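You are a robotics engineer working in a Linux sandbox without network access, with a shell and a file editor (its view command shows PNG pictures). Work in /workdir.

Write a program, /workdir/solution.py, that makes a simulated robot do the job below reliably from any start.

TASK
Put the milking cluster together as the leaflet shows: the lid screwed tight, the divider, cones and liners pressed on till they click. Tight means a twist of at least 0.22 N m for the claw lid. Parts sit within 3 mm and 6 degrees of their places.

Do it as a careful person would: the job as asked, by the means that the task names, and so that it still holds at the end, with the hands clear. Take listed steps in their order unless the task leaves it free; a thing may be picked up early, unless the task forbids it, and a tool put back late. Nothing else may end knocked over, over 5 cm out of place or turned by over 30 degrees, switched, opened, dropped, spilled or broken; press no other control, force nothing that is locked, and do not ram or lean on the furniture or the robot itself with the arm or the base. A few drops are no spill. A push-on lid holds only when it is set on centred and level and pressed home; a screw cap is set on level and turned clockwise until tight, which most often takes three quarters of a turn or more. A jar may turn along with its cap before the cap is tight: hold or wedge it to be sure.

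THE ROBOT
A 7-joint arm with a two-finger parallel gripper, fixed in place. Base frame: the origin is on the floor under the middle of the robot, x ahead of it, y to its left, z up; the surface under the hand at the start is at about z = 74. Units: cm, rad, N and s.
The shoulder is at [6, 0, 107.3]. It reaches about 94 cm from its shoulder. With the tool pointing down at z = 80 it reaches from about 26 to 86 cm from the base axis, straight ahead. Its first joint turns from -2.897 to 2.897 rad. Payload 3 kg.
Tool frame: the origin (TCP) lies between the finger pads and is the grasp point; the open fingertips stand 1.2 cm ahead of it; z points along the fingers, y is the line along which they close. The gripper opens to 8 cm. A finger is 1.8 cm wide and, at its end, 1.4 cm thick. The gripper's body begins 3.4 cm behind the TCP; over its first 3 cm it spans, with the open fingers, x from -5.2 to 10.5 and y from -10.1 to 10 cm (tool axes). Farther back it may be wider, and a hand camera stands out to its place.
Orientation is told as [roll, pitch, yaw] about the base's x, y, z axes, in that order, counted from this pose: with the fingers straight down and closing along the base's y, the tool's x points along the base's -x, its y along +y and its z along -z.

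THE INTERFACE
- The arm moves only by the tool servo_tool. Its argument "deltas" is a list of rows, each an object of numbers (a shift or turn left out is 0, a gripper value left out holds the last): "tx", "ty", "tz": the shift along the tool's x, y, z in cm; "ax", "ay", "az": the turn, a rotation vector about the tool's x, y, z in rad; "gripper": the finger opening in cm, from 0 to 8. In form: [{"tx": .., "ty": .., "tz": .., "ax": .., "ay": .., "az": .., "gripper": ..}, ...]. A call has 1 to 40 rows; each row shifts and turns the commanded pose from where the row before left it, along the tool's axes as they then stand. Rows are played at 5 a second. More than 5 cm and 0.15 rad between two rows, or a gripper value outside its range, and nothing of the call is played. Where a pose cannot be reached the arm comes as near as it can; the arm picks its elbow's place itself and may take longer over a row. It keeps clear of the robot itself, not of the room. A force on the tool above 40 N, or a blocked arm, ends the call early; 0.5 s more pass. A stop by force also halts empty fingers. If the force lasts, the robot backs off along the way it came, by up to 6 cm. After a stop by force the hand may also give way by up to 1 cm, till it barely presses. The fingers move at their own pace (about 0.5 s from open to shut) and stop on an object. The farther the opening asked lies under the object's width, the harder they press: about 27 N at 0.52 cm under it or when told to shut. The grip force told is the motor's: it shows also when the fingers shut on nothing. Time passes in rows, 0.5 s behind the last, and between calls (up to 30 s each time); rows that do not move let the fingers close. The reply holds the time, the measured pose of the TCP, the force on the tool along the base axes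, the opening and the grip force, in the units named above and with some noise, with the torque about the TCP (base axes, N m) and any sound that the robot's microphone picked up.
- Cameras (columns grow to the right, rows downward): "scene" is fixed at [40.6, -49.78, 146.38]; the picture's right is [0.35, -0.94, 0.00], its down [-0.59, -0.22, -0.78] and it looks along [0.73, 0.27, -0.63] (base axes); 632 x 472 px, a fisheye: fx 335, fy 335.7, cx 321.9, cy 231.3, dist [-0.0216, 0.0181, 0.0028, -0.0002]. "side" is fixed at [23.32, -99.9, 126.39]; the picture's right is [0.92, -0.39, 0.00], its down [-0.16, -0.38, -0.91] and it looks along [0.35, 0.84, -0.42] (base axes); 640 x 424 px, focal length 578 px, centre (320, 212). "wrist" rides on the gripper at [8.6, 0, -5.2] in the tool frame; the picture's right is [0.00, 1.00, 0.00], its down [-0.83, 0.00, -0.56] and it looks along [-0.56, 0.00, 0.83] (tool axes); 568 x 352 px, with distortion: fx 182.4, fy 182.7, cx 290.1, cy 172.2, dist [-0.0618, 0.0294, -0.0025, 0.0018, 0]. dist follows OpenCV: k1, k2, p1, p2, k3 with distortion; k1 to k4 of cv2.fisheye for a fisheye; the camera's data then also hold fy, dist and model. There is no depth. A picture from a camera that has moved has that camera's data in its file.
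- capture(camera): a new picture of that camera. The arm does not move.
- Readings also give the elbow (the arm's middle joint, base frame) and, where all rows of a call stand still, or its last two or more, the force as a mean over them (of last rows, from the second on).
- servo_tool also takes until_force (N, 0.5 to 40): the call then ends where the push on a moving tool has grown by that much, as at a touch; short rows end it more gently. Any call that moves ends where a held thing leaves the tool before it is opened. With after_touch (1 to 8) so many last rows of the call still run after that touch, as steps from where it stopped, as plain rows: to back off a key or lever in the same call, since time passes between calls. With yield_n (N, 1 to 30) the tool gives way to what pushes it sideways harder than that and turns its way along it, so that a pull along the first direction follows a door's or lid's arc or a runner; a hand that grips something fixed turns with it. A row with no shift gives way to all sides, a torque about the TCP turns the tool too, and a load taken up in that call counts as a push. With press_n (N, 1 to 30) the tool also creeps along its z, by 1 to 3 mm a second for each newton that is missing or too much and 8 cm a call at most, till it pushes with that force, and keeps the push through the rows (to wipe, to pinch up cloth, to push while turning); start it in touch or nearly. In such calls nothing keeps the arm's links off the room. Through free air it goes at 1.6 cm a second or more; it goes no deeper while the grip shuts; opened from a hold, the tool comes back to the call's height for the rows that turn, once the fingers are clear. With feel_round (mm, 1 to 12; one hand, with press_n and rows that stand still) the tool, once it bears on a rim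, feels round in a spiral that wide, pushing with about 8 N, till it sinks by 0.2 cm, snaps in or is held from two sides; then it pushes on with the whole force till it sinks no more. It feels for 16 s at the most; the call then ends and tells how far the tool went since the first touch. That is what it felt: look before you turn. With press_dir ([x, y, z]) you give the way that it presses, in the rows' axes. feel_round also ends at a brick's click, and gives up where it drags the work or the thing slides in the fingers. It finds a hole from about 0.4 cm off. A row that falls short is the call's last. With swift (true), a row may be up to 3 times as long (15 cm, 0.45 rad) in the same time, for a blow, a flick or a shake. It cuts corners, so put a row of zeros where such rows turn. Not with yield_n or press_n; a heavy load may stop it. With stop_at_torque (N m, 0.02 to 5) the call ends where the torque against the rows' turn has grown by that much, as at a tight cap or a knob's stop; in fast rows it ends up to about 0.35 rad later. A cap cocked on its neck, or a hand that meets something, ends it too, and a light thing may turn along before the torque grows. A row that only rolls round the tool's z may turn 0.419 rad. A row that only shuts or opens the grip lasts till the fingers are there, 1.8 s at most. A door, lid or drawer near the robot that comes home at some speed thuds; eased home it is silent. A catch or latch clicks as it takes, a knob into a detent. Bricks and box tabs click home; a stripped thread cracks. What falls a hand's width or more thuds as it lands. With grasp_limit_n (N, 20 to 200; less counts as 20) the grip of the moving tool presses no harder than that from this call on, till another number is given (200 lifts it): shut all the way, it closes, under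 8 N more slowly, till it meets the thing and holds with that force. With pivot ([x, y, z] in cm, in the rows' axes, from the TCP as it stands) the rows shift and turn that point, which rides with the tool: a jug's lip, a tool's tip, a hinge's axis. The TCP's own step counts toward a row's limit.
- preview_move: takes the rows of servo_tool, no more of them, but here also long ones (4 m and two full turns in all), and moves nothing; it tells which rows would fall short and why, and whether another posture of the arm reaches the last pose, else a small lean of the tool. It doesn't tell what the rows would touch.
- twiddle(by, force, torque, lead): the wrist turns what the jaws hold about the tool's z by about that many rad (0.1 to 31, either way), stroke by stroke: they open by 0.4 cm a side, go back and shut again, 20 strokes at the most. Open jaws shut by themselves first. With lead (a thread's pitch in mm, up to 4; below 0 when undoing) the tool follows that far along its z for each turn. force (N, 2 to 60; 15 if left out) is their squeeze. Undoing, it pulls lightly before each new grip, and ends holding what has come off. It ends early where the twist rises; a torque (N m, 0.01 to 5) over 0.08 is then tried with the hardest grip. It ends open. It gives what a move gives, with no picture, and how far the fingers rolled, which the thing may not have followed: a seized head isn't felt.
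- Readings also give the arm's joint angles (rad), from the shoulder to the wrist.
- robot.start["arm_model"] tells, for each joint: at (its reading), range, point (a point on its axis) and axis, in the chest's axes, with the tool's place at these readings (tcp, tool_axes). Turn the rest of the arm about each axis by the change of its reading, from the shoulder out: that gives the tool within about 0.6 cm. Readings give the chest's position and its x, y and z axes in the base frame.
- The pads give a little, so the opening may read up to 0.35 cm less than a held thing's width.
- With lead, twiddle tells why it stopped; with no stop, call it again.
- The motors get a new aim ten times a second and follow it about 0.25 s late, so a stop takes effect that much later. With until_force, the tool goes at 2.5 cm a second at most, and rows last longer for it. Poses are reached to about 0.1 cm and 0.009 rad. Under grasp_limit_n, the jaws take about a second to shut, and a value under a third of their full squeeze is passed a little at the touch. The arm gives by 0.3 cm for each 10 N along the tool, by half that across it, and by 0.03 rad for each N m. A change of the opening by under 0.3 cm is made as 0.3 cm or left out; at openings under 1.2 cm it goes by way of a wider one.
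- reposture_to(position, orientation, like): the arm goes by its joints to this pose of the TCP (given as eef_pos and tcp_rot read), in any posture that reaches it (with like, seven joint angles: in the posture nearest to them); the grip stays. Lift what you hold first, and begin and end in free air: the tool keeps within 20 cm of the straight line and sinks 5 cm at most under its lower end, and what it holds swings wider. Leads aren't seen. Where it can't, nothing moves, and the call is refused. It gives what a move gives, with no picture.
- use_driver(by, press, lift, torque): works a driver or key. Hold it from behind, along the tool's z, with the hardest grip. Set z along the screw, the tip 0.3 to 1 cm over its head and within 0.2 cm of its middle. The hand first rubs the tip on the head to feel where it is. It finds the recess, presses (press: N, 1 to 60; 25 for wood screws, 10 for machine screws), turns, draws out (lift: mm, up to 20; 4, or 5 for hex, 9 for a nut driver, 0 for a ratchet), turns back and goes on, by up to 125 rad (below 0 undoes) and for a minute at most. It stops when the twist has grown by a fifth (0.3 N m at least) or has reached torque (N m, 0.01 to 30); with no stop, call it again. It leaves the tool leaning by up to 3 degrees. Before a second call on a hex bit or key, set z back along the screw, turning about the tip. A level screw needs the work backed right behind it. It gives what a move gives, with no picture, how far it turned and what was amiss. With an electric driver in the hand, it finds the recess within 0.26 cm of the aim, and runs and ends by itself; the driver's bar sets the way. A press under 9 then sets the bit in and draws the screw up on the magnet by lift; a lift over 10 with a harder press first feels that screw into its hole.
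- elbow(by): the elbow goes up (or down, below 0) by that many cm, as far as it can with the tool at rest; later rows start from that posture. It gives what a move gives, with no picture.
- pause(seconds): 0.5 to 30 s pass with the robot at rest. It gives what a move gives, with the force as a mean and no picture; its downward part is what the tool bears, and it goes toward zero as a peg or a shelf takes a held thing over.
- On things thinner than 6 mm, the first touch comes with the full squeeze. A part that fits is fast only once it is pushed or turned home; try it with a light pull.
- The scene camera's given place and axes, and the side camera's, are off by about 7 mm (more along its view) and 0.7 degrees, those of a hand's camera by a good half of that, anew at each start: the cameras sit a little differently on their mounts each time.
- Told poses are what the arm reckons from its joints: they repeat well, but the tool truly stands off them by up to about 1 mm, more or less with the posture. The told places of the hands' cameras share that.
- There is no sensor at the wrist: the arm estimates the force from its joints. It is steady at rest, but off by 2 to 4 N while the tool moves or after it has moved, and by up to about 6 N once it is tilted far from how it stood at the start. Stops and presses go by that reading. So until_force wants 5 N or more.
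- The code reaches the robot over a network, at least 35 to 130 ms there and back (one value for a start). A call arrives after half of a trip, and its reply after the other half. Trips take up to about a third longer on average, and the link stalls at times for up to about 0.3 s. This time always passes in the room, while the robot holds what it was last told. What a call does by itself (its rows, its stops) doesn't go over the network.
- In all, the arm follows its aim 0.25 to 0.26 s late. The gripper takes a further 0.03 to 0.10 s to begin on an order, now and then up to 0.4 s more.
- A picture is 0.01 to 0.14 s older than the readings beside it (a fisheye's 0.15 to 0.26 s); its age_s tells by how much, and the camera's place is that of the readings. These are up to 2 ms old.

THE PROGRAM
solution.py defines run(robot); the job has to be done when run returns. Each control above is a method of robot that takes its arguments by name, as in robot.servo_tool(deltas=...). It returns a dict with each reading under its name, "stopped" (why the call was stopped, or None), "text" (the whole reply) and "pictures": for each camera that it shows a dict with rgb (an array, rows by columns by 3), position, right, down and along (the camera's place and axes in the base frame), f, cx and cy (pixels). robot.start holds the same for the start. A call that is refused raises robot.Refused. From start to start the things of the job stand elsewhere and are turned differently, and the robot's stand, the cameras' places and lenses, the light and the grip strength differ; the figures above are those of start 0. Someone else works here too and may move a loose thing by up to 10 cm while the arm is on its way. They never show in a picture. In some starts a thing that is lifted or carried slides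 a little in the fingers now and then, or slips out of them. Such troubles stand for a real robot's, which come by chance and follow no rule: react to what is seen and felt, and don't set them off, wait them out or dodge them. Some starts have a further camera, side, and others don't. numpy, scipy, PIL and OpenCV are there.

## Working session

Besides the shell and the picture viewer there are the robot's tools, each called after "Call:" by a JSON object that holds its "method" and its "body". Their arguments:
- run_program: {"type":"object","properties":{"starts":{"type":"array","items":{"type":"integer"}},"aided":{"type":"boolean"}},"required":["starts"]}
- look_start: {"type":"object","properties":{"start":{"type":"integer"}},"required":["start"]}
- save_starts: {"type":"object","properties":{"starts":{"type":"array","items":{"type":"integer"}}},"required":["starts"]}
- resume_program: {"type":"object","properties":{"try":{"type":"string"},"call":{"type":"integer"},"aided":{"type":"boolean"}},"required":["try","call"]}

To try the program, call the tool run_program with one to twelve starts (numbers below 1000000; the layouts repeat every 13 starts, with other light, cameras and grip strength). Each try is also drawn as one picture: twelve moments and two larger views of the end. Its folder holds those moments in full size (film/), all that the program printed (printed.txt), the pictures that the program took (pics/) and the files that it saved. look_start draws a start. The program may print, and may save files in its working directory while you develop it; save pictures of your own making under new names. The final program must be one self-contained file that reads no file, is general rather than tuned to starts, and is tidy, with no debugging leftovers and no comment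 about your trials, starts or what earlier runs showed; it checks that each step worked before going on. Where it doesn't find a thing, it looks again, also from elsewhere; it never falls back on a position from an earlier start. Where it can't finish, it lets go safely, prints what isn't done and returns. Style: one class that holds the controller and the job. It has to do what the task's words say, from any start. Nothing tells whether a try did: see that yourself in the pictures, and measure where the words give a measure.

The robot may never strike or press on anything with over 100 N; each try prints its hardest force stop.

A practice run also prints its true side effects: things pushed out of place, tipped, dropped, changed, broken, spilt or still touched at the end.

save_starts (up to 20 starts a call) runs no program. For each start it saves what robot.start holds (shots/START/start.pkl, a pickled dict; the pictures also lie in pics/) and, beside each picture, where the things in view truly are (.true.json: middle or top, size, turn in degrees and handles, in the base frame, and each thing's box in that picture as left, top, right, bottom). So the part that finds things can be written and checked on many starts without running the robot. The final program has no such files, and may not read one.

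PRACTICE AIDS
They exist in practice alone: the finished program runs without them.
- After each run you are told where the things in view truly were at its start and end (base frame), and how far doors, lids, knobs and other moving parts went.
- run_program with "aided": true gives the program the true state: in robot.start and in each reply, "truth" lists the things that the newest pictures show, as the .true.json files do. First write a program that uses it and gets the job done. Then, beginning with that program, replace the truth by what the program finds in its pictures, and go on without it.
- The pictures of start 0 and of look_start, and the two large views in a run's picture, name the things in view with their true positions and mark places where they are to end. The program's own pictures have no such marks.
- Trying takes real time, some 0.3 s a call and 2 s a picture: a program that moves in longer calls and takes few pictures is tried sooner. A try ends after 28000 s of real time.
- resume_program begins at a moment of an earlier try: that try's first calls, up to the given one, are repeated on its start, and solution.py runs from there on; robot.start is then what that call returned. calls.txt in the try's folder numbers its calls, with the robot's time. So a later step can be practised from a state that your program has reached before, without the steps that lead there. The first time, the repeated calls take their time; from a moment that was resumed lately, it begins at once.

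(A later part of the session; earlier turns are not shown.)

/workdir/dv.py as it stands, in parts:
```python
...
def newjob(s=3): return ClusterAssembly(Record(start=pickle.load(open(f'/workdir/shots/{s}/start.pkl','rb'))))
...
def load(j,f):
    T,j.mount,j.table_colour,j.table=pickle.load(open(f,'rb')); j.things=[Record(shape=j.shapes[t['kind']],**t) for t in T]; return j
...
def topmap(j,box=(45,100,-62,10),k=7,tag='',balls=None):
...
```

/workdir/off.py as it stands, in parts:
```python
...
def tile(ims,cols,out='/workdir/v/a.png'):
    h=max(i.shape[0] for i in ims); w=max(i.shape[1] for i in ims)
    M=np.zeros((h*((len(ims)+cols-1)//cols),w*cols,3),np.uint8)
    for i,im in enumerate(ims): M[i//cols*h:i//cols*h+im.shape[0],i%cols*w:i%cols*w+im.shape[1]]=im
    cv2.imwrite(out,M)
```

```bash
cd /workdir && cat src/search.py src/hand.py
```

```text
# ---------------------------------------------------------------- finding things

FLAT = np.array([1, 1, 1e-4, 1e-5, 1e-5, 0.3])
LOOSE = np.array([1, 1, 1, 0.3, 0.3, 0.3])
ROUND = np.array([1, 1, 1, 1e-5, 1e-5, 1e-5])


def colour_share(rgb, colour, table):
    """How well each pixel has the named colour, judged against the table top's."""
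    tones = np.log((rgb + 12) / (table + 12))
    light, red, blue = tones[..., 1], tones[..., 0] - tones[..., 1], tones[..., 2] - tones[..., 1]
    cool = blue - red
    margins = {'amber': (-0.3 - blue, -0.05 - red - 0.6 * blue),
               'orange': (-0.2 - blue, red + 0.6 * blue + 0.05),
               'red': (red + 0.45 * blue - 0.1, blue + 0.15),
               'blue': (cool - 0.66,),
               'slate': (cool - 0.41, 0.68 - cool),
               'pale': (cool - 0.13, 0.45 - cool, (light + 0.4) / 3),
               'dark': (-0.15 - light / 3, 0.43 - cool, np.maximum(cool - 0.1, -0.4 - light / 3))}
    return np.clip(0.5 + np.min(margins[colour], 0) / 0.08, 0, 1).astype(np.float32)


def edge_directions(image, faint):
    """Edges as doubled-angle vectors, of length near 1 where they are clear."""
    along, across = (np.atleast_3d(cv2.Sobel(image, cv2.CV_32F, *order)) / 8 for order in ((1, 0), (0, 1)))
    vectors = np.dstack([(along ** 2 - across ** 2).sum(2), 2 * (along * across).sum(2)])
    return vectors / ((along ** 2 + across ** 2).sum(2, keepdims=True) + faint ** 2)


def plane_evidence(views, grid, colour, table):
    """The colour and the edges that the views agree on in a level grid of points."""
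    total, count = np.zeros(grid.shape[:2] + (3,), np.float32), np.full(grid.shape[:2], 0.1, np.float32)
    for view in views:
        pixels = project(view, grid)
        sight = view.camera[:3, 3] - grid
        weight = cv2.erode(sample(view.free, pixels), None) * np.maximum(unit(sight)[..., 2], 0) ** 3
        total[..., 1:] += weight[..., None] * edge_directions(sample(cv2.blur(view.tone, (2, 2)), pixels), 0.35)
        if colour:
            total[..., 0] += weight * sample(colour_share(view.rgb, colour, table), pixels)
        count += weight
    return total / count[..., None]


def resting(shape, tilt, heading):
    """The shape's pose when it rests so, with its middle over the origin."""
    rotation = turn(UP * heading) @ turn((0, np.radians(tilt), 0))
    middle = UP * shape.middle[2] @ rotation.T
    return pose((-middle[0], -middle[1], -(shape.points @ rotation[2]).min()), rotation)


def section_kernel(shape, rest, height, cell, solid):
    """What plane_evidence should look like round a thing that rests so."""
    steps = np.arange(-int(shape.reach / cell) - 4, int(shape.reach / cell) + 5) * cell
    plane = np.stack(np.broadcast_arrays(steps[:, None], steps[None], height), -1)
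    inside = distance(shape, apply(inverse(rest), plane)) < 0.08
    filled = ndimage.binary_fill_holes(inside) if solid else inside
    around = ndimage.binary_dilation(filled, iterations=3) & ~ndimage.binary_dilation(filled)
    edges = edge_directions(cv2.GaussianBlur(inside.astype(np.float32), None, 0.8), 0.2)
    return np.dstack([filled / filled.sum() - 0.6 * around / around.sum(),
                      edges / np.linalg.norm(edges, axis=2).sum()]).astype(np.float32)


def proposals(kind, shape, rests, views, area, floors, table, cell=0.4):
    """Likely poses of such a thing within the area (x0, x1, y0, y1), the best first."""
    xs, ys = np.arange(area[0], area[1], cell), np.arange(area[2], area[3], cell)
    found = []
    for tilt, height in rests:
        count = KINDS[kind][2] if tilt % 180 == 0 else 24
        colour = None if (kind, tilt) == ('shell', 90) else KINDS[kind][1]
        poses = [resting(shape, tilt, 2 * np.pi * k / count) for k in range(count)]
        kernels = [section_kernel(shape, rest, height, cell, kind != 'seal') for rest in poses]
        for floor in floors:
            grid = np.stack(np.broadcast_arrays(xs[:, None], ys[None], floor + height), -1)
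            layers = cv2.split(plane_evidence(views, grid, colour, table))
            scores = np.array([sum(cv2.filter2D(layer, -1, kernel[..., k], borderType=cv2.BORDER_CONSTANT)
                                   for k, layer in enumerate(layers)) for kernel in kernels])
            best = scores.max(0)
            for i, j in np.argwhere((best == ndimage.maximum_filter(best, 7)) & (best > 0.15)):
                found.append((best[i, j], pose((xs[i], ys[j], floor)) @ poses[scores[:, i, j].argmax()]))
    return sorted(found, key=lambda entry: -entry[0])


def middle(thing):
    return apply(thing.pose, UP * thing.shape.middle[2])


def tilt_of(frame):
    return np.degrees(np.arccos(np.clip(frame[2, 2], -1, 1)))


def yaw_of(frame):
    return np.arctan2(frame[1, 0] - frame[0, 1], frame[0, 0] + frame[1, 1])


def clash(thing, other):
    """Whether two things claim the same space."""
    apart = np.linalg.norm(middle(thing) - middle(other))
    if apart > thing.shape.reach + other.shape.reach:
        return False
    return (thing.kind == other.kind and apart < 1.8) or any(
        distance(a.shape, apply(inverse(a.pose) @ b.pose, np.vstack([b.shape.points[::3], b.shape.middle]))).min() < -0.8
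        for a, b in ((thing, other), (other, thing)))


def belief(lines, table):
    """How well fitted outlines lie on edges and enclose the right colour, from 0 to 1."""
    agree = np.concatenate([(np.minimum(2 * line.clear, 1) * (np.abs(edge_rows(line)[0]) < 0.9))[line.rim]
                            for line in lines])
    kind = lines[0].thing.kind
    share = agree.sum() / (len(agree) + (150 if kind in FIXTURES else 4))
    if not len(agree) or kind in (*FIXTURES, 'shell'):
        return share
    depth = 0.6 if kind == 'seal' else 2
    inside = np.concatenate([sample(line.view.rgb, line.pixels - depth * line.normals)[line.rim & ~line.nipple]
                             for line in lines])
    return np.sqrt(share * colour_share(inside, KINDS[kind][1], table).sum() / (len(inside) + 1))


def turn_to_nipples(thing, views, others):
    """Turns a thing about its axis to where its nipples show best; gives how clearly they show there."""
    start, marks = thing.pose, []
    poses = [start @ pose(0, turn(UP * angle)) for angle in np.arange(0, NIPPLES[thing.kind], 0.07)]
    for thing.pose in poses:
        lines = [find_edges(outline(thing, view, others, thing.shape.piece > 0), 2) for view in views]
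        marks.append(sum((line.clear * np.exp(-(line.shift / 1.3) ** 2) - 0.25)[line.rim].sum() for line in lines))
    thing.pose = poses[np.argmax(marks)]
    return max(marks)


# ---------------------------------------------------------------- the hand

CAMERA = np.array([8.6, 0, -5.2])
CAMERA_LEAN = 0.596
HOVER = 8


def leaning(yaw, lean=0.0):
    """The tool pointing down, turned by yaw and leaning by lean away from its camera."""
    return turn(UP * yaw) @ turn((0, -lean, 0)) @ TOOL_DOWN


def viewpoint(point, azimuth, tilt, away):
    """The tool pose from which the camera looks at a point, tilted from straight down towards the azimuth."""
    along = np.array([np.sin(tilt) * np.cos(azimuth), np.sin(tilt) * np.sin(azimuth), -np.cos(tilt)])
    rotation = leaning(azimuth, tilt - CAMERA_LEAN)
    return pose(point - away * along - rotation @ CAMERA, rotation)


def hand_balls(opening):
    """Balls (x, y, z, radius) in the tool frame that cover fingers, body, camera and wrist."""
    balls = [(0, y, z, 2.5) for y in np.linspace(-7.9, 7.9, 7) for z in (-5.5, -7.6)]
    balls += [(8.7, 0, -5.5, 2.5), (6.2, 0, -6.8, 1.4), (4, 0, -8, 1.4), (0, 7, -13, 2.8)]
    balls += [(0, 0, z, 5) for z in range(-12, -30, -4)]
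    gap = opening / 2
    for side in (-1, 1):
        balls += [(0, side * 9, -4.6, 1.6), (-4, side, -5.4, 1.8), (-4, side, -7.2, 1.8),
                  (0, side * (gap + 1.1), -1.6, 1), (0, side * (gap + 1.5), -2.8, 1.3)]
        balls += [(x, side * (gap + y), 0.9, 0.3) for x in (-0.6, 0.6) for y in (0.3, 1.1)]
        balls += [(x, side * (gap + 0.7), z, 0.7) for x in (-0.25, 0.25) for z in (0.4, -0.6)]
    return np.array(balls)


def forearm_balls(arm, frames):
    """Centres (n, 4, 3) of balls of 6.5 cm radius along the forearm."""
    elbow, wrist = (frames[:, k, :3, :3] @ arm.points[k] + frames[:, k, :3, 3] for k in (3, 5))
    return elbow[:, None] + np.linspace(0.4, 1, 4)[:, None] * (wrist - elbow)[:, None]


def carried(frames, points):
    """Points, fixed in each of many frames, as an (n, m, 3) array."""
    return points @ frames[:, :3, :3].transpose(0, 2, 1) + frames[:, None, :3, 3]


def gaps(points, things, limit=10):
    """Distance from each point to the nearest of the things, up to a limit."""
    nearest = np.full(points.shape[:-1], float(limit))
    for thing in things:
        local = apply(inverse(thing.pose), points)
        near = ((local > thing.shape.low - limit) & (local < thing.shape.high + limit)).all(-1)
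        nearest[near] = np.minimum(nearest[near], distance(thing.shape, local[near]))
    return nearest


# Grips of each kind: height of the grip point, its distance from the axis, the width there, how far it lies
# ahead of the TCP, by how many degrees the jaws are twisted from square, and a cost. From ROUGH on, a grip
# only serves to bring the thing to a handier place.
ROUGH = 3
GRIPS = {'ball': [(1.0, 0, 2.0, 0.4, 0, 0), (1.0, 0, 2.0, 0.7, 0, 0.5)],
         'seal': [(0.2, side * 2.75, 0.4, 0.75, 0, 0) for side in (-1, 1)],
         'lid': [(1.0, 0, 6.0, 0.4, 0, 0), (1.1, 0, 6.0, 0.8, 0, 0.6)],
         'divider': [(1.7, 0, 2.6, 0.7, 0, 0), (2.0, 0, 2.6, 0.8, 0, 1), (1.1, 0, 2.6, 0.4, 0, 1.5)],
         'cone': [(3.5, 0, 2.74, 0.35, 0, 0), (3.6, 0, 2.74, 0.7, 0, 0.5), (2.35, 0, 3.6, 0.3, 0, 2)],
         'shell': [(10.3, 0, 4.28, 0, 0, 0), (10.6, 0, 4.28, 0.6, 0, 0.5), (6.8, 0, 4.28, 0, 0, 1.5)],
         'liner': [(8.3, 0, 5.4, 0, 0, 0), (8.3, 0, 5.4, 0.7, 0, 0.4), (8.3, 0, 5.2, 1.9, 0, 3), (4.4, 0, 2.8, 0.6, 0, 3)]
         + [(8.3, 0, 5.9, depth, twist, 3.2 + depth / 2) for twist in (-35, -18, 18, 35) for depth in (0.5, 1.6)]
         + [(8.35, 0, 2.7 + abs(twist - 90) / 20, 3.15, twist, 4 + abs(twist - 90) / 20) for twist in (75, 90, 105)]}


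def grasps_of(thing, rough):
    """Ways to take a thing with the fingers pointing more or less down."""
    angles = np.array([(yaw, lean) for yaw in range(0, 360, 10) for lean in range(-120, 121, 8)])
    turns = Rotation.from_euler('ZY', angles, degrees=True).as_matrix() @ TOOL_DOWN
    grasps = []
    for height, offset, width, depth, twist, cost in GRIPS[thing.kind]:
        if (cost >= ROUGH) == rough:
            tools = np.tile(np.eye(4), (len(turns), 1, 1))
            tools[:, :3, :3], tools[:, :3, 3] = turns @ turn(UP * np.radians(twist)), UP * height + turns[:, :, 1] * offset
            grasps += [Record(tool=tool, width=width, depth=depth, lean=abs(lean), rough=rough, cost=cost)
                       for tool, (_, lean) in zip(backed(thing.pose @ tools, depth), angles)
                       if tool[2, 2] < -0.5 and (depth < 2 or abs(abs(lean) - 90) < 20)]
    return grasps


def backed(tools, length):
    """Tool poses drawn back along their own axis."""
    return tools @ pose(-length * UP)


def raised(frames, height):
    return pose(height * UP) @ frames
```

```bash
cd /workdir && cat src/job.py src/job2.py src/job3.py src/dev.py
```

```text
class ClusterAssembly:
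    """Drives the arm and puts the milking cluster together."""

    def __init__(self, robot):
        self.robot = robot
        self.arm = make_arm(robot.start)
        self.shapes = make_shapes()
        self.things, self.views = [], []
        self.held = self.in_hand = None
        self.table, self.table_colour = 74.0, None
        self.mount = np.zeros(6)
        self.note(robot.start)

    # ------------------------------------------------------------ moving

    def note(self, reply):
        self.reply, self.joints, self.opening = reply, np.array(reply['joint angles']), reply['opening']
        self.tool = pose(reply['eef_pos'], Rotation.from_euler('xyz', reply['tcp_rot']).as_matrix() @ TOOL_DOWN)
        if self.held:
            self.held.pose = self.tool @ self.in_hand
        return reply

    def command(self, name, **arguments):
        return self.note(getattr(self.robot, name)(**arguments))

    def slide(self, goal, step=2.0, **options):
        """Moves the tool along a straight line; gives why it was stopped, if it was."""
        start = self.tool
        shift = goal[:3, 3] - start[:3, 3]
        spin = Rotation.from_matrix(start[:3, :3].T @ goal[:3, :3]).as_rotvec()
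        count = int(min(39, max(np.linalg.norm(shift) / step, np.linalg.norm(spin) / 0.1) + 1))
        rows = [dict(zip(('tx', 'ty', 'tz', 'ax', 'ay', 'az'),
                         (np.r_[shift @ start[:3, :3] @ turn(spin * k / count), spin] / count).tolist()))
                for k in range(count)]
        return self.command('servo_tool', deltas=rows + [{'tz': 0.0}], **options)['stopped']

    def grip(self, opening):
        self.command('servo_tool', deltas=[{'gripper': float(opening)}, {'tz': 0.0}])

    def obstacles(self, *without):
        return [thing for thing in self.things if all(thing is not other for other in (self.held, *without))]

    def balls(self, opening=None):
        """The balls that cover the hand and what it holds."""
        balls = hand_balls(self.opening if opening is None else opening)
        if self.held:
            points = apply(self.in_hand, self.held.shape.points[::max(1, len(self.held.shape.points) // 70)])
            balls = np.vstack([balls, np.c_[points, np.full(len(points), 0.3)]])
        return balls

    def room(self, centres, radii, things):
        """For each row of balls: the least gap to the things, and to the table."""
        return (gaps(centres, things) - radii).min(-1), (centres[..., 2] - radii).min(-1) - self.table

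    def route(self, goal):
        """Corners of a way through joint space that arches over everything on the table."""
        balls, best = self.balls(), (-np.inf, None)
        for lift, inset in [(0, 0.5)] + [(lift, inset) for lift in (0.08, 0.16, 0.25, 0.35, 0.5) for inset in (0.25, 0)]:
            corners = self.joints + np.array([0, inset, 1 - inset, 1])[:, None] * (goal - self.joints)
            corners[1:3, 1] -= lift
            frames = forward(self.arm, np.vstack([np.linspace(a, b, 16) for a, b in zip(corners, corners[1:])]))
            centres = np.hstack([carried(frames[:, 7], balls[:, :3]), forearm_balls(self.arm, frames)])
            free, height = self.room(centres, np.r_[balls[:, 3], [6.5] * 4], self.obstacles())
            out, home = (np.linalg.norm(centres - centres[end], axis=-1).max(1) for end in (0, -1))
            spare = min((value - np.minimum(wanted, np.minimum(value[0] + slope * out, value[-1] + slope * home))).min()
                        for value, wanted, slope in ((free, 3, 0.15), (height, 13, 0.25)))
            if spare > best[0] and free.min() > min(0.5, free[0] - 0.2, free[-1] - 0.2):
                best = (spare, corners[1:] if lift else corners[-1:])
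            if best[0] > -0.4:
                break
        if best[1] is None:
            raise RuntimeError('there is no free way')
        return best[1]

    def hop(self, joints, tool=None):
        tool = forward(self.arm, joints)[0, 7] if tool is None else tool
        angles = Rotation.from_matrix(tool[:3, :3] @ TOOL_DOWN).as_euler('xyz')
        stopped = self.command('reposture_to', position=tool[:3, 3].tolist(), orientation=angles.tolist(),
                               like=joints.tolist())['stopped']
        if stopped:
            raise RuntimeError(stopped)

    def travel(self, tool, joints):
        """Goes to a tool pose through free air, in hops short enough to follow the planned way."""
        way = [self.joints]
        for corner in self.route(joints):
            way += list(np.linspace(way[-1], corner, int(np.abs(corner - way[-1]).max() / 0.8) + 2)[1:])
        for step in way[1:-1]:
            self.hop(step)
        self.hop(joints, tool)

    def reachable(self, tools, balls, things, least):
        """Indices of the tool poses that the arm reaches with that much room; with joints and room for each."""
        free = np.minimum(*self.room(carried(tools, balls[:, :3]), balls[:, 3], things))
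        index = np.flatnonzero((free >= least) & (np.linalg.norm(tools[:, :3, 3] - self.arm.points[0], axis=1) < 95))
        if not len(index):
            return index, np.zeros((0, 7)), free[index]
        joints, arrived = solve_joints(self.arm, tools[index])
        arrived &= np.minimum(*self.room(forearm_balls(self.arm, forward(self.arm, joints)), 6.5, things)) > 0.5
        return index[arrived], joints[arrived], free[index[arrived]]

    # ------------------------------------------------------------ looking

    def picture(self):
        self.command('pause', seconds=0.5)
        view = make_view(self.robot.capture(camera='wrist')['pictures']['wrist'], self.tool, self.opening)
        mount_camera([view], self.mount)
        return view

    def look_from(self, tools):
        """Pictures from those of the tool poses that can be reached."""
        index, joints, _ = self.reachable(np.array(tools), self.balls(), self.obstacles(), 2)
        views = []
        for k, posture in zip(index, joints):
            self.travel(tools[k], posture)
            views.append(self.picture())
        return views

    def sweep(self, offset=0.0):
        """Pictures of the whole table: outwards from two arcs, and straight down from a far one."""
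        tools = []
        for reach, bearings, yaw, lean in ((47, (-48, -24, 0, 24, 48), 0, 0), (68, (36, 12, -12, -36), 0, 0),
                                           (77, (-44, -22, 0, 22, 44), np.pi, -0.42)):
            for bearing in np.radians(bearings) * (1 if self.views or self.tool[1, 3] < 0 else -1) + offset:
                place = self.arm.points[0] * (1, 1, 0) + turn(UP * bearing) @ (reach, 0, self.table + 28)
                tools.append(pose(place, leaning(bearing + yaw, lean)))
        return self.look_from(tools)

    def showing(self, thing, views, most=6):
        """The nearest of the views that have the thing in sight."""
        points = middle(thing) + np.array([[0, 0, 0], [0, 0, thing.shape.reach / 2]])
        views = [view for view in views if sample(view.free, project(view, points)).max() > 0.5
                 and not hidden(points, view.camera[:3, 3], self.obstacles(thing)).all()]
        return sorted(views, key=lambda view: np.linalg.norm(view.camera[:3, 3] - points[0]))[:most]

    def refine(self, thing, views, reaches=(6, 4, 3, 2, 1.5)):
        """Fits a thing's pose to the views, and notes how well it agrees with them."""
        others = self.obstacles(thing)
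        thing.slack = FLAT if thing.kind in FIXTURES else ROUND if thing.kind == 'ball' else LOOSE
        lines = fit([thing], views, reaches, others)
        shelf = self.table + SHELVES[np.abs(self.table + SHELVES - thing.pose[2, 3]).argmin()]
        if thing.slack is not FLAT and tilt_of(thing.pose) < 3.5 and abs(thing.pose[2, 3] - shelf) < 0.3:
            thing.pose, thing.slack = pose((*middle(thing)[:2], shelf), turn(UP * yaw_of(thing.pose))), FLAT
            lines = fit([thing], views, reaches[-2:], others)
        thing.belief = belief(lines, self.table_colour)
        return thing.belief

    def find_nipples(self, thing, views):
        if thing.kind in NIPPLES:
            thing.nipples = turn_to_nipples(thing, views, self.obstacles(thing))
            self.refine(thing, views, (2, 1.5))

    def find(self, kind, views, area, toppled=False):
        """Adds the missing things of a kind that the views show within the area."""
        wanted, _, _, rests = KINDS[kind]
        wanted -= sum(thing.kind == kind for thing in self.things)
        floors = self.table + np.array([0] if kind in (*FIXTURES, 'shell') else [0, 0.8, 1.6][:2 + (kind == 'seal')])
        tried = []
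        for score, where in proposals(kind, self.shapes[kind], rests if toppled or kind == 'liner' else rests[:1],
                                      views, area, floors, self.table_colour) if wanted else ():
            thing = Record(kind=kind, shape=self.shapes[kind], pose=where, seat=None, nipples=0, score=score)
            if any(clash(thing, other) for other in self.things + [t for t in tried if t.belief > 0.6]):
                continue
            near = views if kind in FIXTURES else self.showing(thing, views)
            if near:
                self.refine(thing, near)
                if thing.belief > 0.4 or kind == 'divider':
                    self.find_nipples(thing, near)
                thing.merit = thing.belief + 0.3 * score + (min(thing.nipples / 150, 0.4) - 0.3) * (kind == 'divider')
                tried.append(thing)
            if len(tried) > 2 * wanted + (2 if kind in FIXTURES else 8) or sum(t.merit > 1 for t in tried) >= wanted:
                break
        self.tried = tried
        for thing in sorted(tried, key=lambda thing: -thing.merit):
            if wanted and thing.merit > 0.45 and not any(clash(thing, other) for other in self.things):
                self.things.append(thing)
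                wanted -= 1

    def learn_table_colour(self, views):
        grid = np.stack(np.meshgrid(np.arange(42, 90, 2), np.arange(-45, 45, 2), self.table), -1).reshape(-1, 3)
        pixels = [project(view, grid) for view in views]
        self.table_colour = np.median(np.vstack([sample(view.rgb, at)[sample(view.free, at) > 0.99]
                                                 for view, at in zip(views, pixels)]), 0)

    # ------------------------------------------------------------ planning

    def free_grasps(self, thing, things, rough=False):
        """The grasps that the arm reaches and has room for, on the way in and out too; the best first."""
        found, every = [], grasps_of(thing, rough)
        for width in {grasp.width for grasp in every}:
            left = [grasp for grasp in every if grasp.width == width]
            for spare in (2.0, 1.0):
                opening = min(8, width + spare)
                wide, shut = hand_balls(opening), hand_balls(width + 0.6)
                tools = np.array([grasp.tool for grasp in left]).reshape(-1, 4, 4)
                index, joints, free = self.reachable(tools, wide, things + [thing], 0.08)
                for balls, frames, among in ((shut, tools, things + [thing]), (wide, backed(tools, 1.5), things + [thing]),
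                                             (wide, backed(tools, 4), things + [thing]), (wide, backed(tools, HOVER), things),
                                             (shut, raised(tools, 2.5), things), (shut, raised(tools, 6), things)):
                    keep = self.room(carried(frames[index], balls[:, :3]), balls[:, 3], among)[0] > 0.05
                    index, joints = index[keep], joints[keep]
                above, arrived = solve_joints(self.arm, backed(tools[index], HOVER), joints)
                body = wide[wide[:, 3] > 1.35]
                free = np.minimum(*self.room(carried(tools[index], body[:, :3]), body[:, 3], things))
                tips = wide[wide[:, 3] == 0.7]
                around = gaps(carried(backed(tools[index], 1), tips[:, :3]), things).min(1) - 0.7
                for k in np.flatnonzero(arrived):
                    grasp = left[index[k]]
                    grasp.opening, grasp.joints = opening, above[k]
                    grasp.cost += ((2 - spare) * 0.7 + 0.8 * max(0, 1.5 - free[k]) + 1.5 * max(0, 0.8 - around[k])
                                   + 2 * (1 + grasp.tool[2, 2]) + self.strain(joints[k]) + self.strain(above[k])
                                   + 0.1 * np.abs(above[k] - self.joints).max())
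                    found.append(grasp)
                left = [grasp for grasp in left if not hasattr(grasp, 'joints')]
        return sorted(found, key=lambda grasp: grasp.cost)

    def strain(self, joints):
        """A cost for postures near the joints' ends."""
        return np.maximum(0, 0.35 - np.minimum(joints - self.arm.low, self.arm.high - joints)).sum(-1)

import pickle, time
_log=open('log.txt','a')
def print(*a):
    _log.write(' '.join(str(x) for x in a)+'\n'); _log.flush()
np.set_printoptions(precision=2,suppress=True,linewidth=200)
def load(j,f):
    T,j.mount,j.table_colour,j.table=pickle.load(open(f,'rb')); j.things=[Record(shape=j.shapes[t['kind']],**t) for t in T]; return j
def tru(j,kind,near,cam='wrist'):
    T=j.robot.capture(camera=cam).get('truth') or []; T=[t for t in T if kind in t['name']]
    if not T: return None
    t=min(T,key=lambda t:np.linalg.norm(np.array(t['centre'])-near)); return (t['centre'],t['tilt'],t['yaw'])
def brief(j): o=j.reply; return 'p %s F %s g %s/%s %s %s'%(o['eef_pos'],o['wrist_force'],o['opening'],o['finger_force'],(o['stopped'] or '')[:60],o.get('heard',''))
def goto(j,T):
    q,ok=solve_joints(j.arm,T[None]); assert ok[0],'no ik'; j.travel(T,q[0])
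```

```bash
cd /workdir; cat dv.py off.py d1.py d2.py last.py all.sh; cat e.py
```

```text
exec(open('/workdir/off.py').read())
exec(open('/workdir/src/hand.py').read()); exec(''.join(open(f).read() for f in sorted(glob.glob('/workdir/src/job*.py'))))
def newjob(s=3): return ClusterAssembly(Record(start=pickle.load(open(f'/workdir/shots/{s}/start.pkl','rb'))))
def save(j,f): pickle.dump(([{k:v for k,v in vars(t).items() if k!='shape'} for t in j.things],j.mount,j.table_colour,j.table),open(f,'wb'))
def load(j,f):
    T,j.mount,j.table_colour,j.table=pickle.load(open(f,'rb')); j.things=[Record(shape=j.shapes[t['kind']],**t) for t in T]; return j
def vs_truth(t,TR):
    c=apply(t.pose,t.shape.middle if t.kind=='shell' else UP*t.shape.middle[2]); Q=[q for q in TR if t.kind==q['name'].split()[-1]]
    if not Q: return '(%.1f %.1f %.0f)'%(*c[:2],np.degrees(yaw_of(t.pose)))
    q=min(Q,key=lambda q:np.linalg.norm(c-q['centre'])); o='e%.1f t%.0f/%d'%(np.linalg.norm(c-q['centre']),tilt_of(t.pose),q['tilt'])
    if t.kind in NIPPLES: o+=' y%.0f n%.0f'%(np.degrees(wrapped(yaw_of(t.pose)-np.radians(q['yaw']-90),NIPPLES[t.kind])),t.nipples)
    return o
COL={'claw':(120,90,60),'rack':(160,160,160),'leaflet':(200,200,120),'board':(230,230,230),'shell':(90,160,90),'liner':(0,0,0),'lid':(255,120,0),'cone':(0,170,255),'seal':(0,0,255),'ball':(0,90,255),'divider':(120,0,120)}
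def topmap(j,box=(45,100,-62,10),k=7,tag='',balls=None):
    im=np.full((int((box[1]-box[0])*k),int((box[3]-box[2])*k),3),(170,205,225),np.uint8); px=lambda p:np.c_[(box[3]-p[:,1])*k,(box[1]-p[:,0])*k].astype(int)
    for r in (80,85,90): cv2.circle(im,tuple(px(np.array([[6.,0]]))[0].tolist()),int(r*k),(140,170,190),1)
    for t in j.things:
        for q in px(apply(t.pose,t.shape.points)): cv2.circle(im,tuple(q.tolist()),1,COL[t.kind],-1)
    if balls is not None:
        for q,r in zip(px(balls),balls[:,3]): cv2.circle(im,tuple(q.tolist()),int(r*k),(0,0,200),1)
    cv2.putText(im,tag,(4,18),0,.7,(0,0,255),2); cv2.rectangle(im,(0,0),im.shape[1::-1],(0,0,0),2); return im
import json,glob,pickle,time,sys,os
for _f in ('kin','shapes','fit','parts','search'): exec(open(f'/workdir/src/{_f}.py').read())
np.set_printoptions(precision=2,suppress=True,linewidth=170)
CAM_IN_TOOL=pose([8.6,0,-5.2],Rotation.from_matrix(np.array([[0,1,0],[-.8265,0,-.563],[-.563,0,.8265]]).T).as_matrix())
def pic(path):
    p=json.load(open(path.replace('.png','.json'))); p['rgb']=cv2.imread(path)[:,:,::-1].copy(); return p
def loadv(path,opening=8):
    p=pic(path); ax=Rotation.from_matrix(np.array([p['right'],p['down'],p['along']]).T).as_matrix()
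    v=make_view(p,pose(p['position'],ax)@inverse(CAM_IN_TOOL),opening); v.name=path; return v
def views_of(run,first=1): return [loadv(f) for f in sorted(glob.glob(f'/workdir/runs/{run}/pics/*wrist.png'))[first:]]
def truth(s): 
    out={}
    for c in ('scene','side','wrist'):
        for t in json.load(open(f'/workdir/shots/{s}/pics/000_{c}.true.json'))['things']: out[tuple(t['centre'])]=t
    return list(out.values())
def draw(view,things,k=3,size=None,centre=None,others=(),gamma=.75):
    im=((view.rgb[:,:,::-1]/255)**gamma*255).astype(np.uint8)
    if size:
        c=project(view,centre); x0,y0=(c-size/2).round().astype(int)
        im=cv2.warpAffine(im,np.array([[1.,0,-x0],[0,1,-y0]]),(size,size))
    else: x0=y0=0
    im=cv2.resize(im,None,fx=k,fy=k,interpolation=cv2.INTER_CUBIC)
    for t in things:
        l=outline(t,view,[o for o in (*things,*others) if o is not t])
        for p,r in zip(l.pixels,l.rim):
            q=((p-(x0,y0)+.5)*k-.5)
            cv2.circle(im,(int(q[0]*16),int(q[1]*16)),16 if k>1.4 else 8,(0,0,255) if r else (0,255,0),-1,cv2.LINE_AA,4)
    return im
def tile(ims,cols,out='/workdir/v/a.png'):
    h=max(i.shape[0] for i in ims); w=max(i.shape[1] for i in ims)
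    M=np.zeros((h*((len(ims)+cols-1)//cols),w*cols,3),np.uint8)
    for i,im in enumerate(ims): M[i//cols*h:i//cols*h+im.shape[0],i%cols*w:i%cols*w+im.shape[1]]=im
    cv2.imwrite(out,M)
exec(open('dv.py').read())
j=newjob()
for s in map(int,sys.argv[1:]):
    V=views_of({12:'021_start12',3:'004_start3'}.get(s,f'022_start{s+13}')); j.things=[]; j.mount=np.zeros(6); j.learn_table_colour(V); TR=truth(s); t0=time.time(); out=[]
    for kind in KINDS:
        j.find(kind,V,(30,108,-76,76)); got=[t for t in j.things if t.kind==kind]
        rej=[t for t in j.tried if not any(clash(t,o) for o in j.things)]
        me=lambda t:t.merit
        o='%s %.2f/%.2f'%(kind,min(map(me,got),default=0),max(map(me,rej),default=0))
        if len(got)<KINDS[kind][0]: o+=' MISSING'
        for t in got:
            v=vs_truth(t,TR)
            if kind=="leaflet" and abs(t.pose[0,3]-95.5)+abs(t.pose[1,3]-j.things[0].pose[1,3])>.7 or v[0]=='e' and (float(v.split()[0][1:])>.35 or kind in NIPPLES and abs(int(v.split()[2][1:]))>8): o+=' [%.1f/%.2f %s]'%(t.score,t.belief,v)
        out.append(o)
        if kind=='claw':
            c=j.things[0]; c.slack=np.array([1,1,1,1e-5,1e-5,.3]); fit(j.things,V,(6,4,3,2,1.5),mount=j.mount); out.append('z%.2f'%c.pose[2,3]); c.pose[2,3]=74; c.slack=FLAT; fit(j.things,V,(3,2,1.5),mount=j.mount)
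    fit(j.things,V,(3,2,1.5),mount=j.mount); print('==',s,'t%.0f'%(time.time()-t0),'; '.join(out),j.things[0].pose[:2,3]); save(j,f'v/world{s}.pkl')
exec(open('dv.py').read())
j=newjob()
d=lambda G:'n%d c%.1f tilt%.0f w%.1f d%.1f'%(len(G),G[0].cost,np.degrees(np.arccos(-G[0].tool[2,2])),G[0].width,G[0].depth) if G else 'NONE'
for s in map(int,sys.argv[1:]):
    load(j,f'v/world{s}.pkl'); out=[]; t0=time.time()
    for t in j.things:
        if t.kind in FIXTURES: continue
        ob=[o for o in j.obstacles(t) if t.kind!='liner' or o.kind in (*FIXTURES,'liner')]
        G=j.free_grasps(t,ob); m=middle(t); tag='%s(%.0f,%.0f r%.0f) '%(t.kind,m[0],m[1],np.hypot(m[0]-6,m[1]))
        if not G:
            G2=j.free_grasps(t,ob,True); o=tag+'rough '+d(G2)
            if len(G2)<3: ob=[o for o in ob if o.kind!='rack']; o+=' norack '+d(j.free_grasps(t,ob))+' / '+d(j.free_grasps(t,ob,True))
            out.append(o)
        elif G[0].cost>1.8: out.append(tag+d(G))
    print('==',s,'t%.0f'%(time.time()-t0),'; '.join(out))
import sys,glob,os
from mosaic import *
r=sorted(glob.glob('runs/*'))[-1]
for l in open(r+'/log.txt'): print(l.rstrip()[:int(os.environ.get('W',230))])
f=sorted(glob.glob(r+'/pics/*'+os.environ.get('CAM','wrist')+'.png'))
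idx=[int(a) for a in sys.argv[1:]]
print(r,len(f))
mosaic([f[i] for i in idx] if idx else f[-6:],'v/a.png',3,1,None,0.9)
#!/bin/sh
(OMP_NUM_THREADS=1 python $1 0 1 2 3 4 5 > v/o1.txt 2>&1 & OMP_NUM_THREADS=1 python $1 6 7 8 9 10 11 12 > v/o2.txt 2>&1; wait); cat v/o1.txt v/o2.txt
def attempt(j,t,T,op,tag,close=0):
    j.grip(op); goto(j,backed(T,8)); j.slide(T,step=1,until_force=8); print(tag,'at',brief(j)); j.grip(close); print('  shut',brief(j),tru(j,'liner',middle(t)))
    A=j.tool; j.slide(raised(A,8)); print('  up',brief(j),tru(j,'liner',middle(t)+8*UP,'side')); j.picture()
    j.slide(raised(A,.2),step=1,until_force=6); j.grip(op); j.slide(backed(j.tool,8)); print('  down',brief(j),tru(j,'liner',middle(t)))
    v=[j.picture()]; j.slide(raised(j.tool,5)); v.append(j.picture()); print('  belief',j.refine(t,v,(12,8,6,4,3,2,1.5)),middle(t))
def run(robot):
    j=load(ClusterAssembly(robot),'/workdir/v/world3.pkl')
    t=min((t for t in j.things if t.kind=='liner'),key=lambda t:np.linalg.norm(middle(t)[:2]-(64.7,23.7)))
    def frame():
        a=t.pose[:3,2]; s=unit(np.cross(UP,a)); return apply(t.pose,(0,0,8.35)),a,s,np.cross(a,s)
    H,a,s,u=frame(); R=np.c_[np.cross(a,-u),a,-u]; 
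    if R[0,0]>0: R=R@np.diag([-1,-1,1.])
    attempt(j,t,pose(H+u*3.15,R),4.7,'axial')
    H,a,s,u=frame(); h=np.arctan2(a[1],a[0])
    attempt(j,t,pose(H+UP*2.1,leaning(h)),7.4,'high')
    H,a,s,u=frame(); h=np.arctan2(a[1],a[0])
    attempt(j,t,pose(H+UP*.4,leaning(h+.6)),8,'skew35')
    r=[t for t in j.things if t.kind=='rack'][0]
    T=pose(apply(r.pose,(0,0,7.75))+(0,8,.3),leaning(yaw_of(r.pose)%np.pi+np.pi/2 if False else wrapped(yaw_of(r.pose),np.pi)+np.pi/2)); j.grip(8); goto(j,backed(T,8)); j.slide(T,step=1,until_force=8); j.grip(0); print('rack',brief(j))
    for d in (-2,-4,-2,0): j.slide(pose((0,d,0))@T,step=1,until_force=15); print('  ',d,brief(j))
    j.slide(raised(T,.8),step=.3); j.command('pause',seconds=1); print('  lifted',brief(j),j.reply['moment']); j.robot.capture(camera='side'); j.slide(T); j.grip(8); j.slide(backed(T,8))
```

View /workdir/start0/pics/000_scene.png

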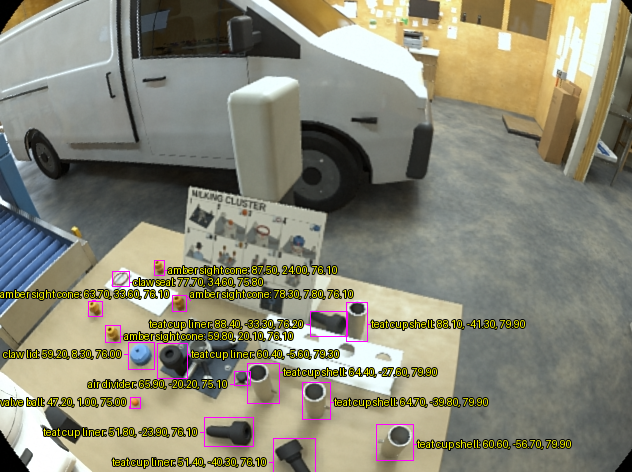

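```bash
cd /workdir && cat > d3.py <<'EOF'
exec(open('dv.py').read())
j=newjob(); ims=[]
for s in range(13):
    load(j,f'v/world{s}.pkl'); ims.append(topmap(j,(38,106,-66,58),4,str(s)))
tile(ims,3)
EOF
python d3.py
```

```text
(no output)
```

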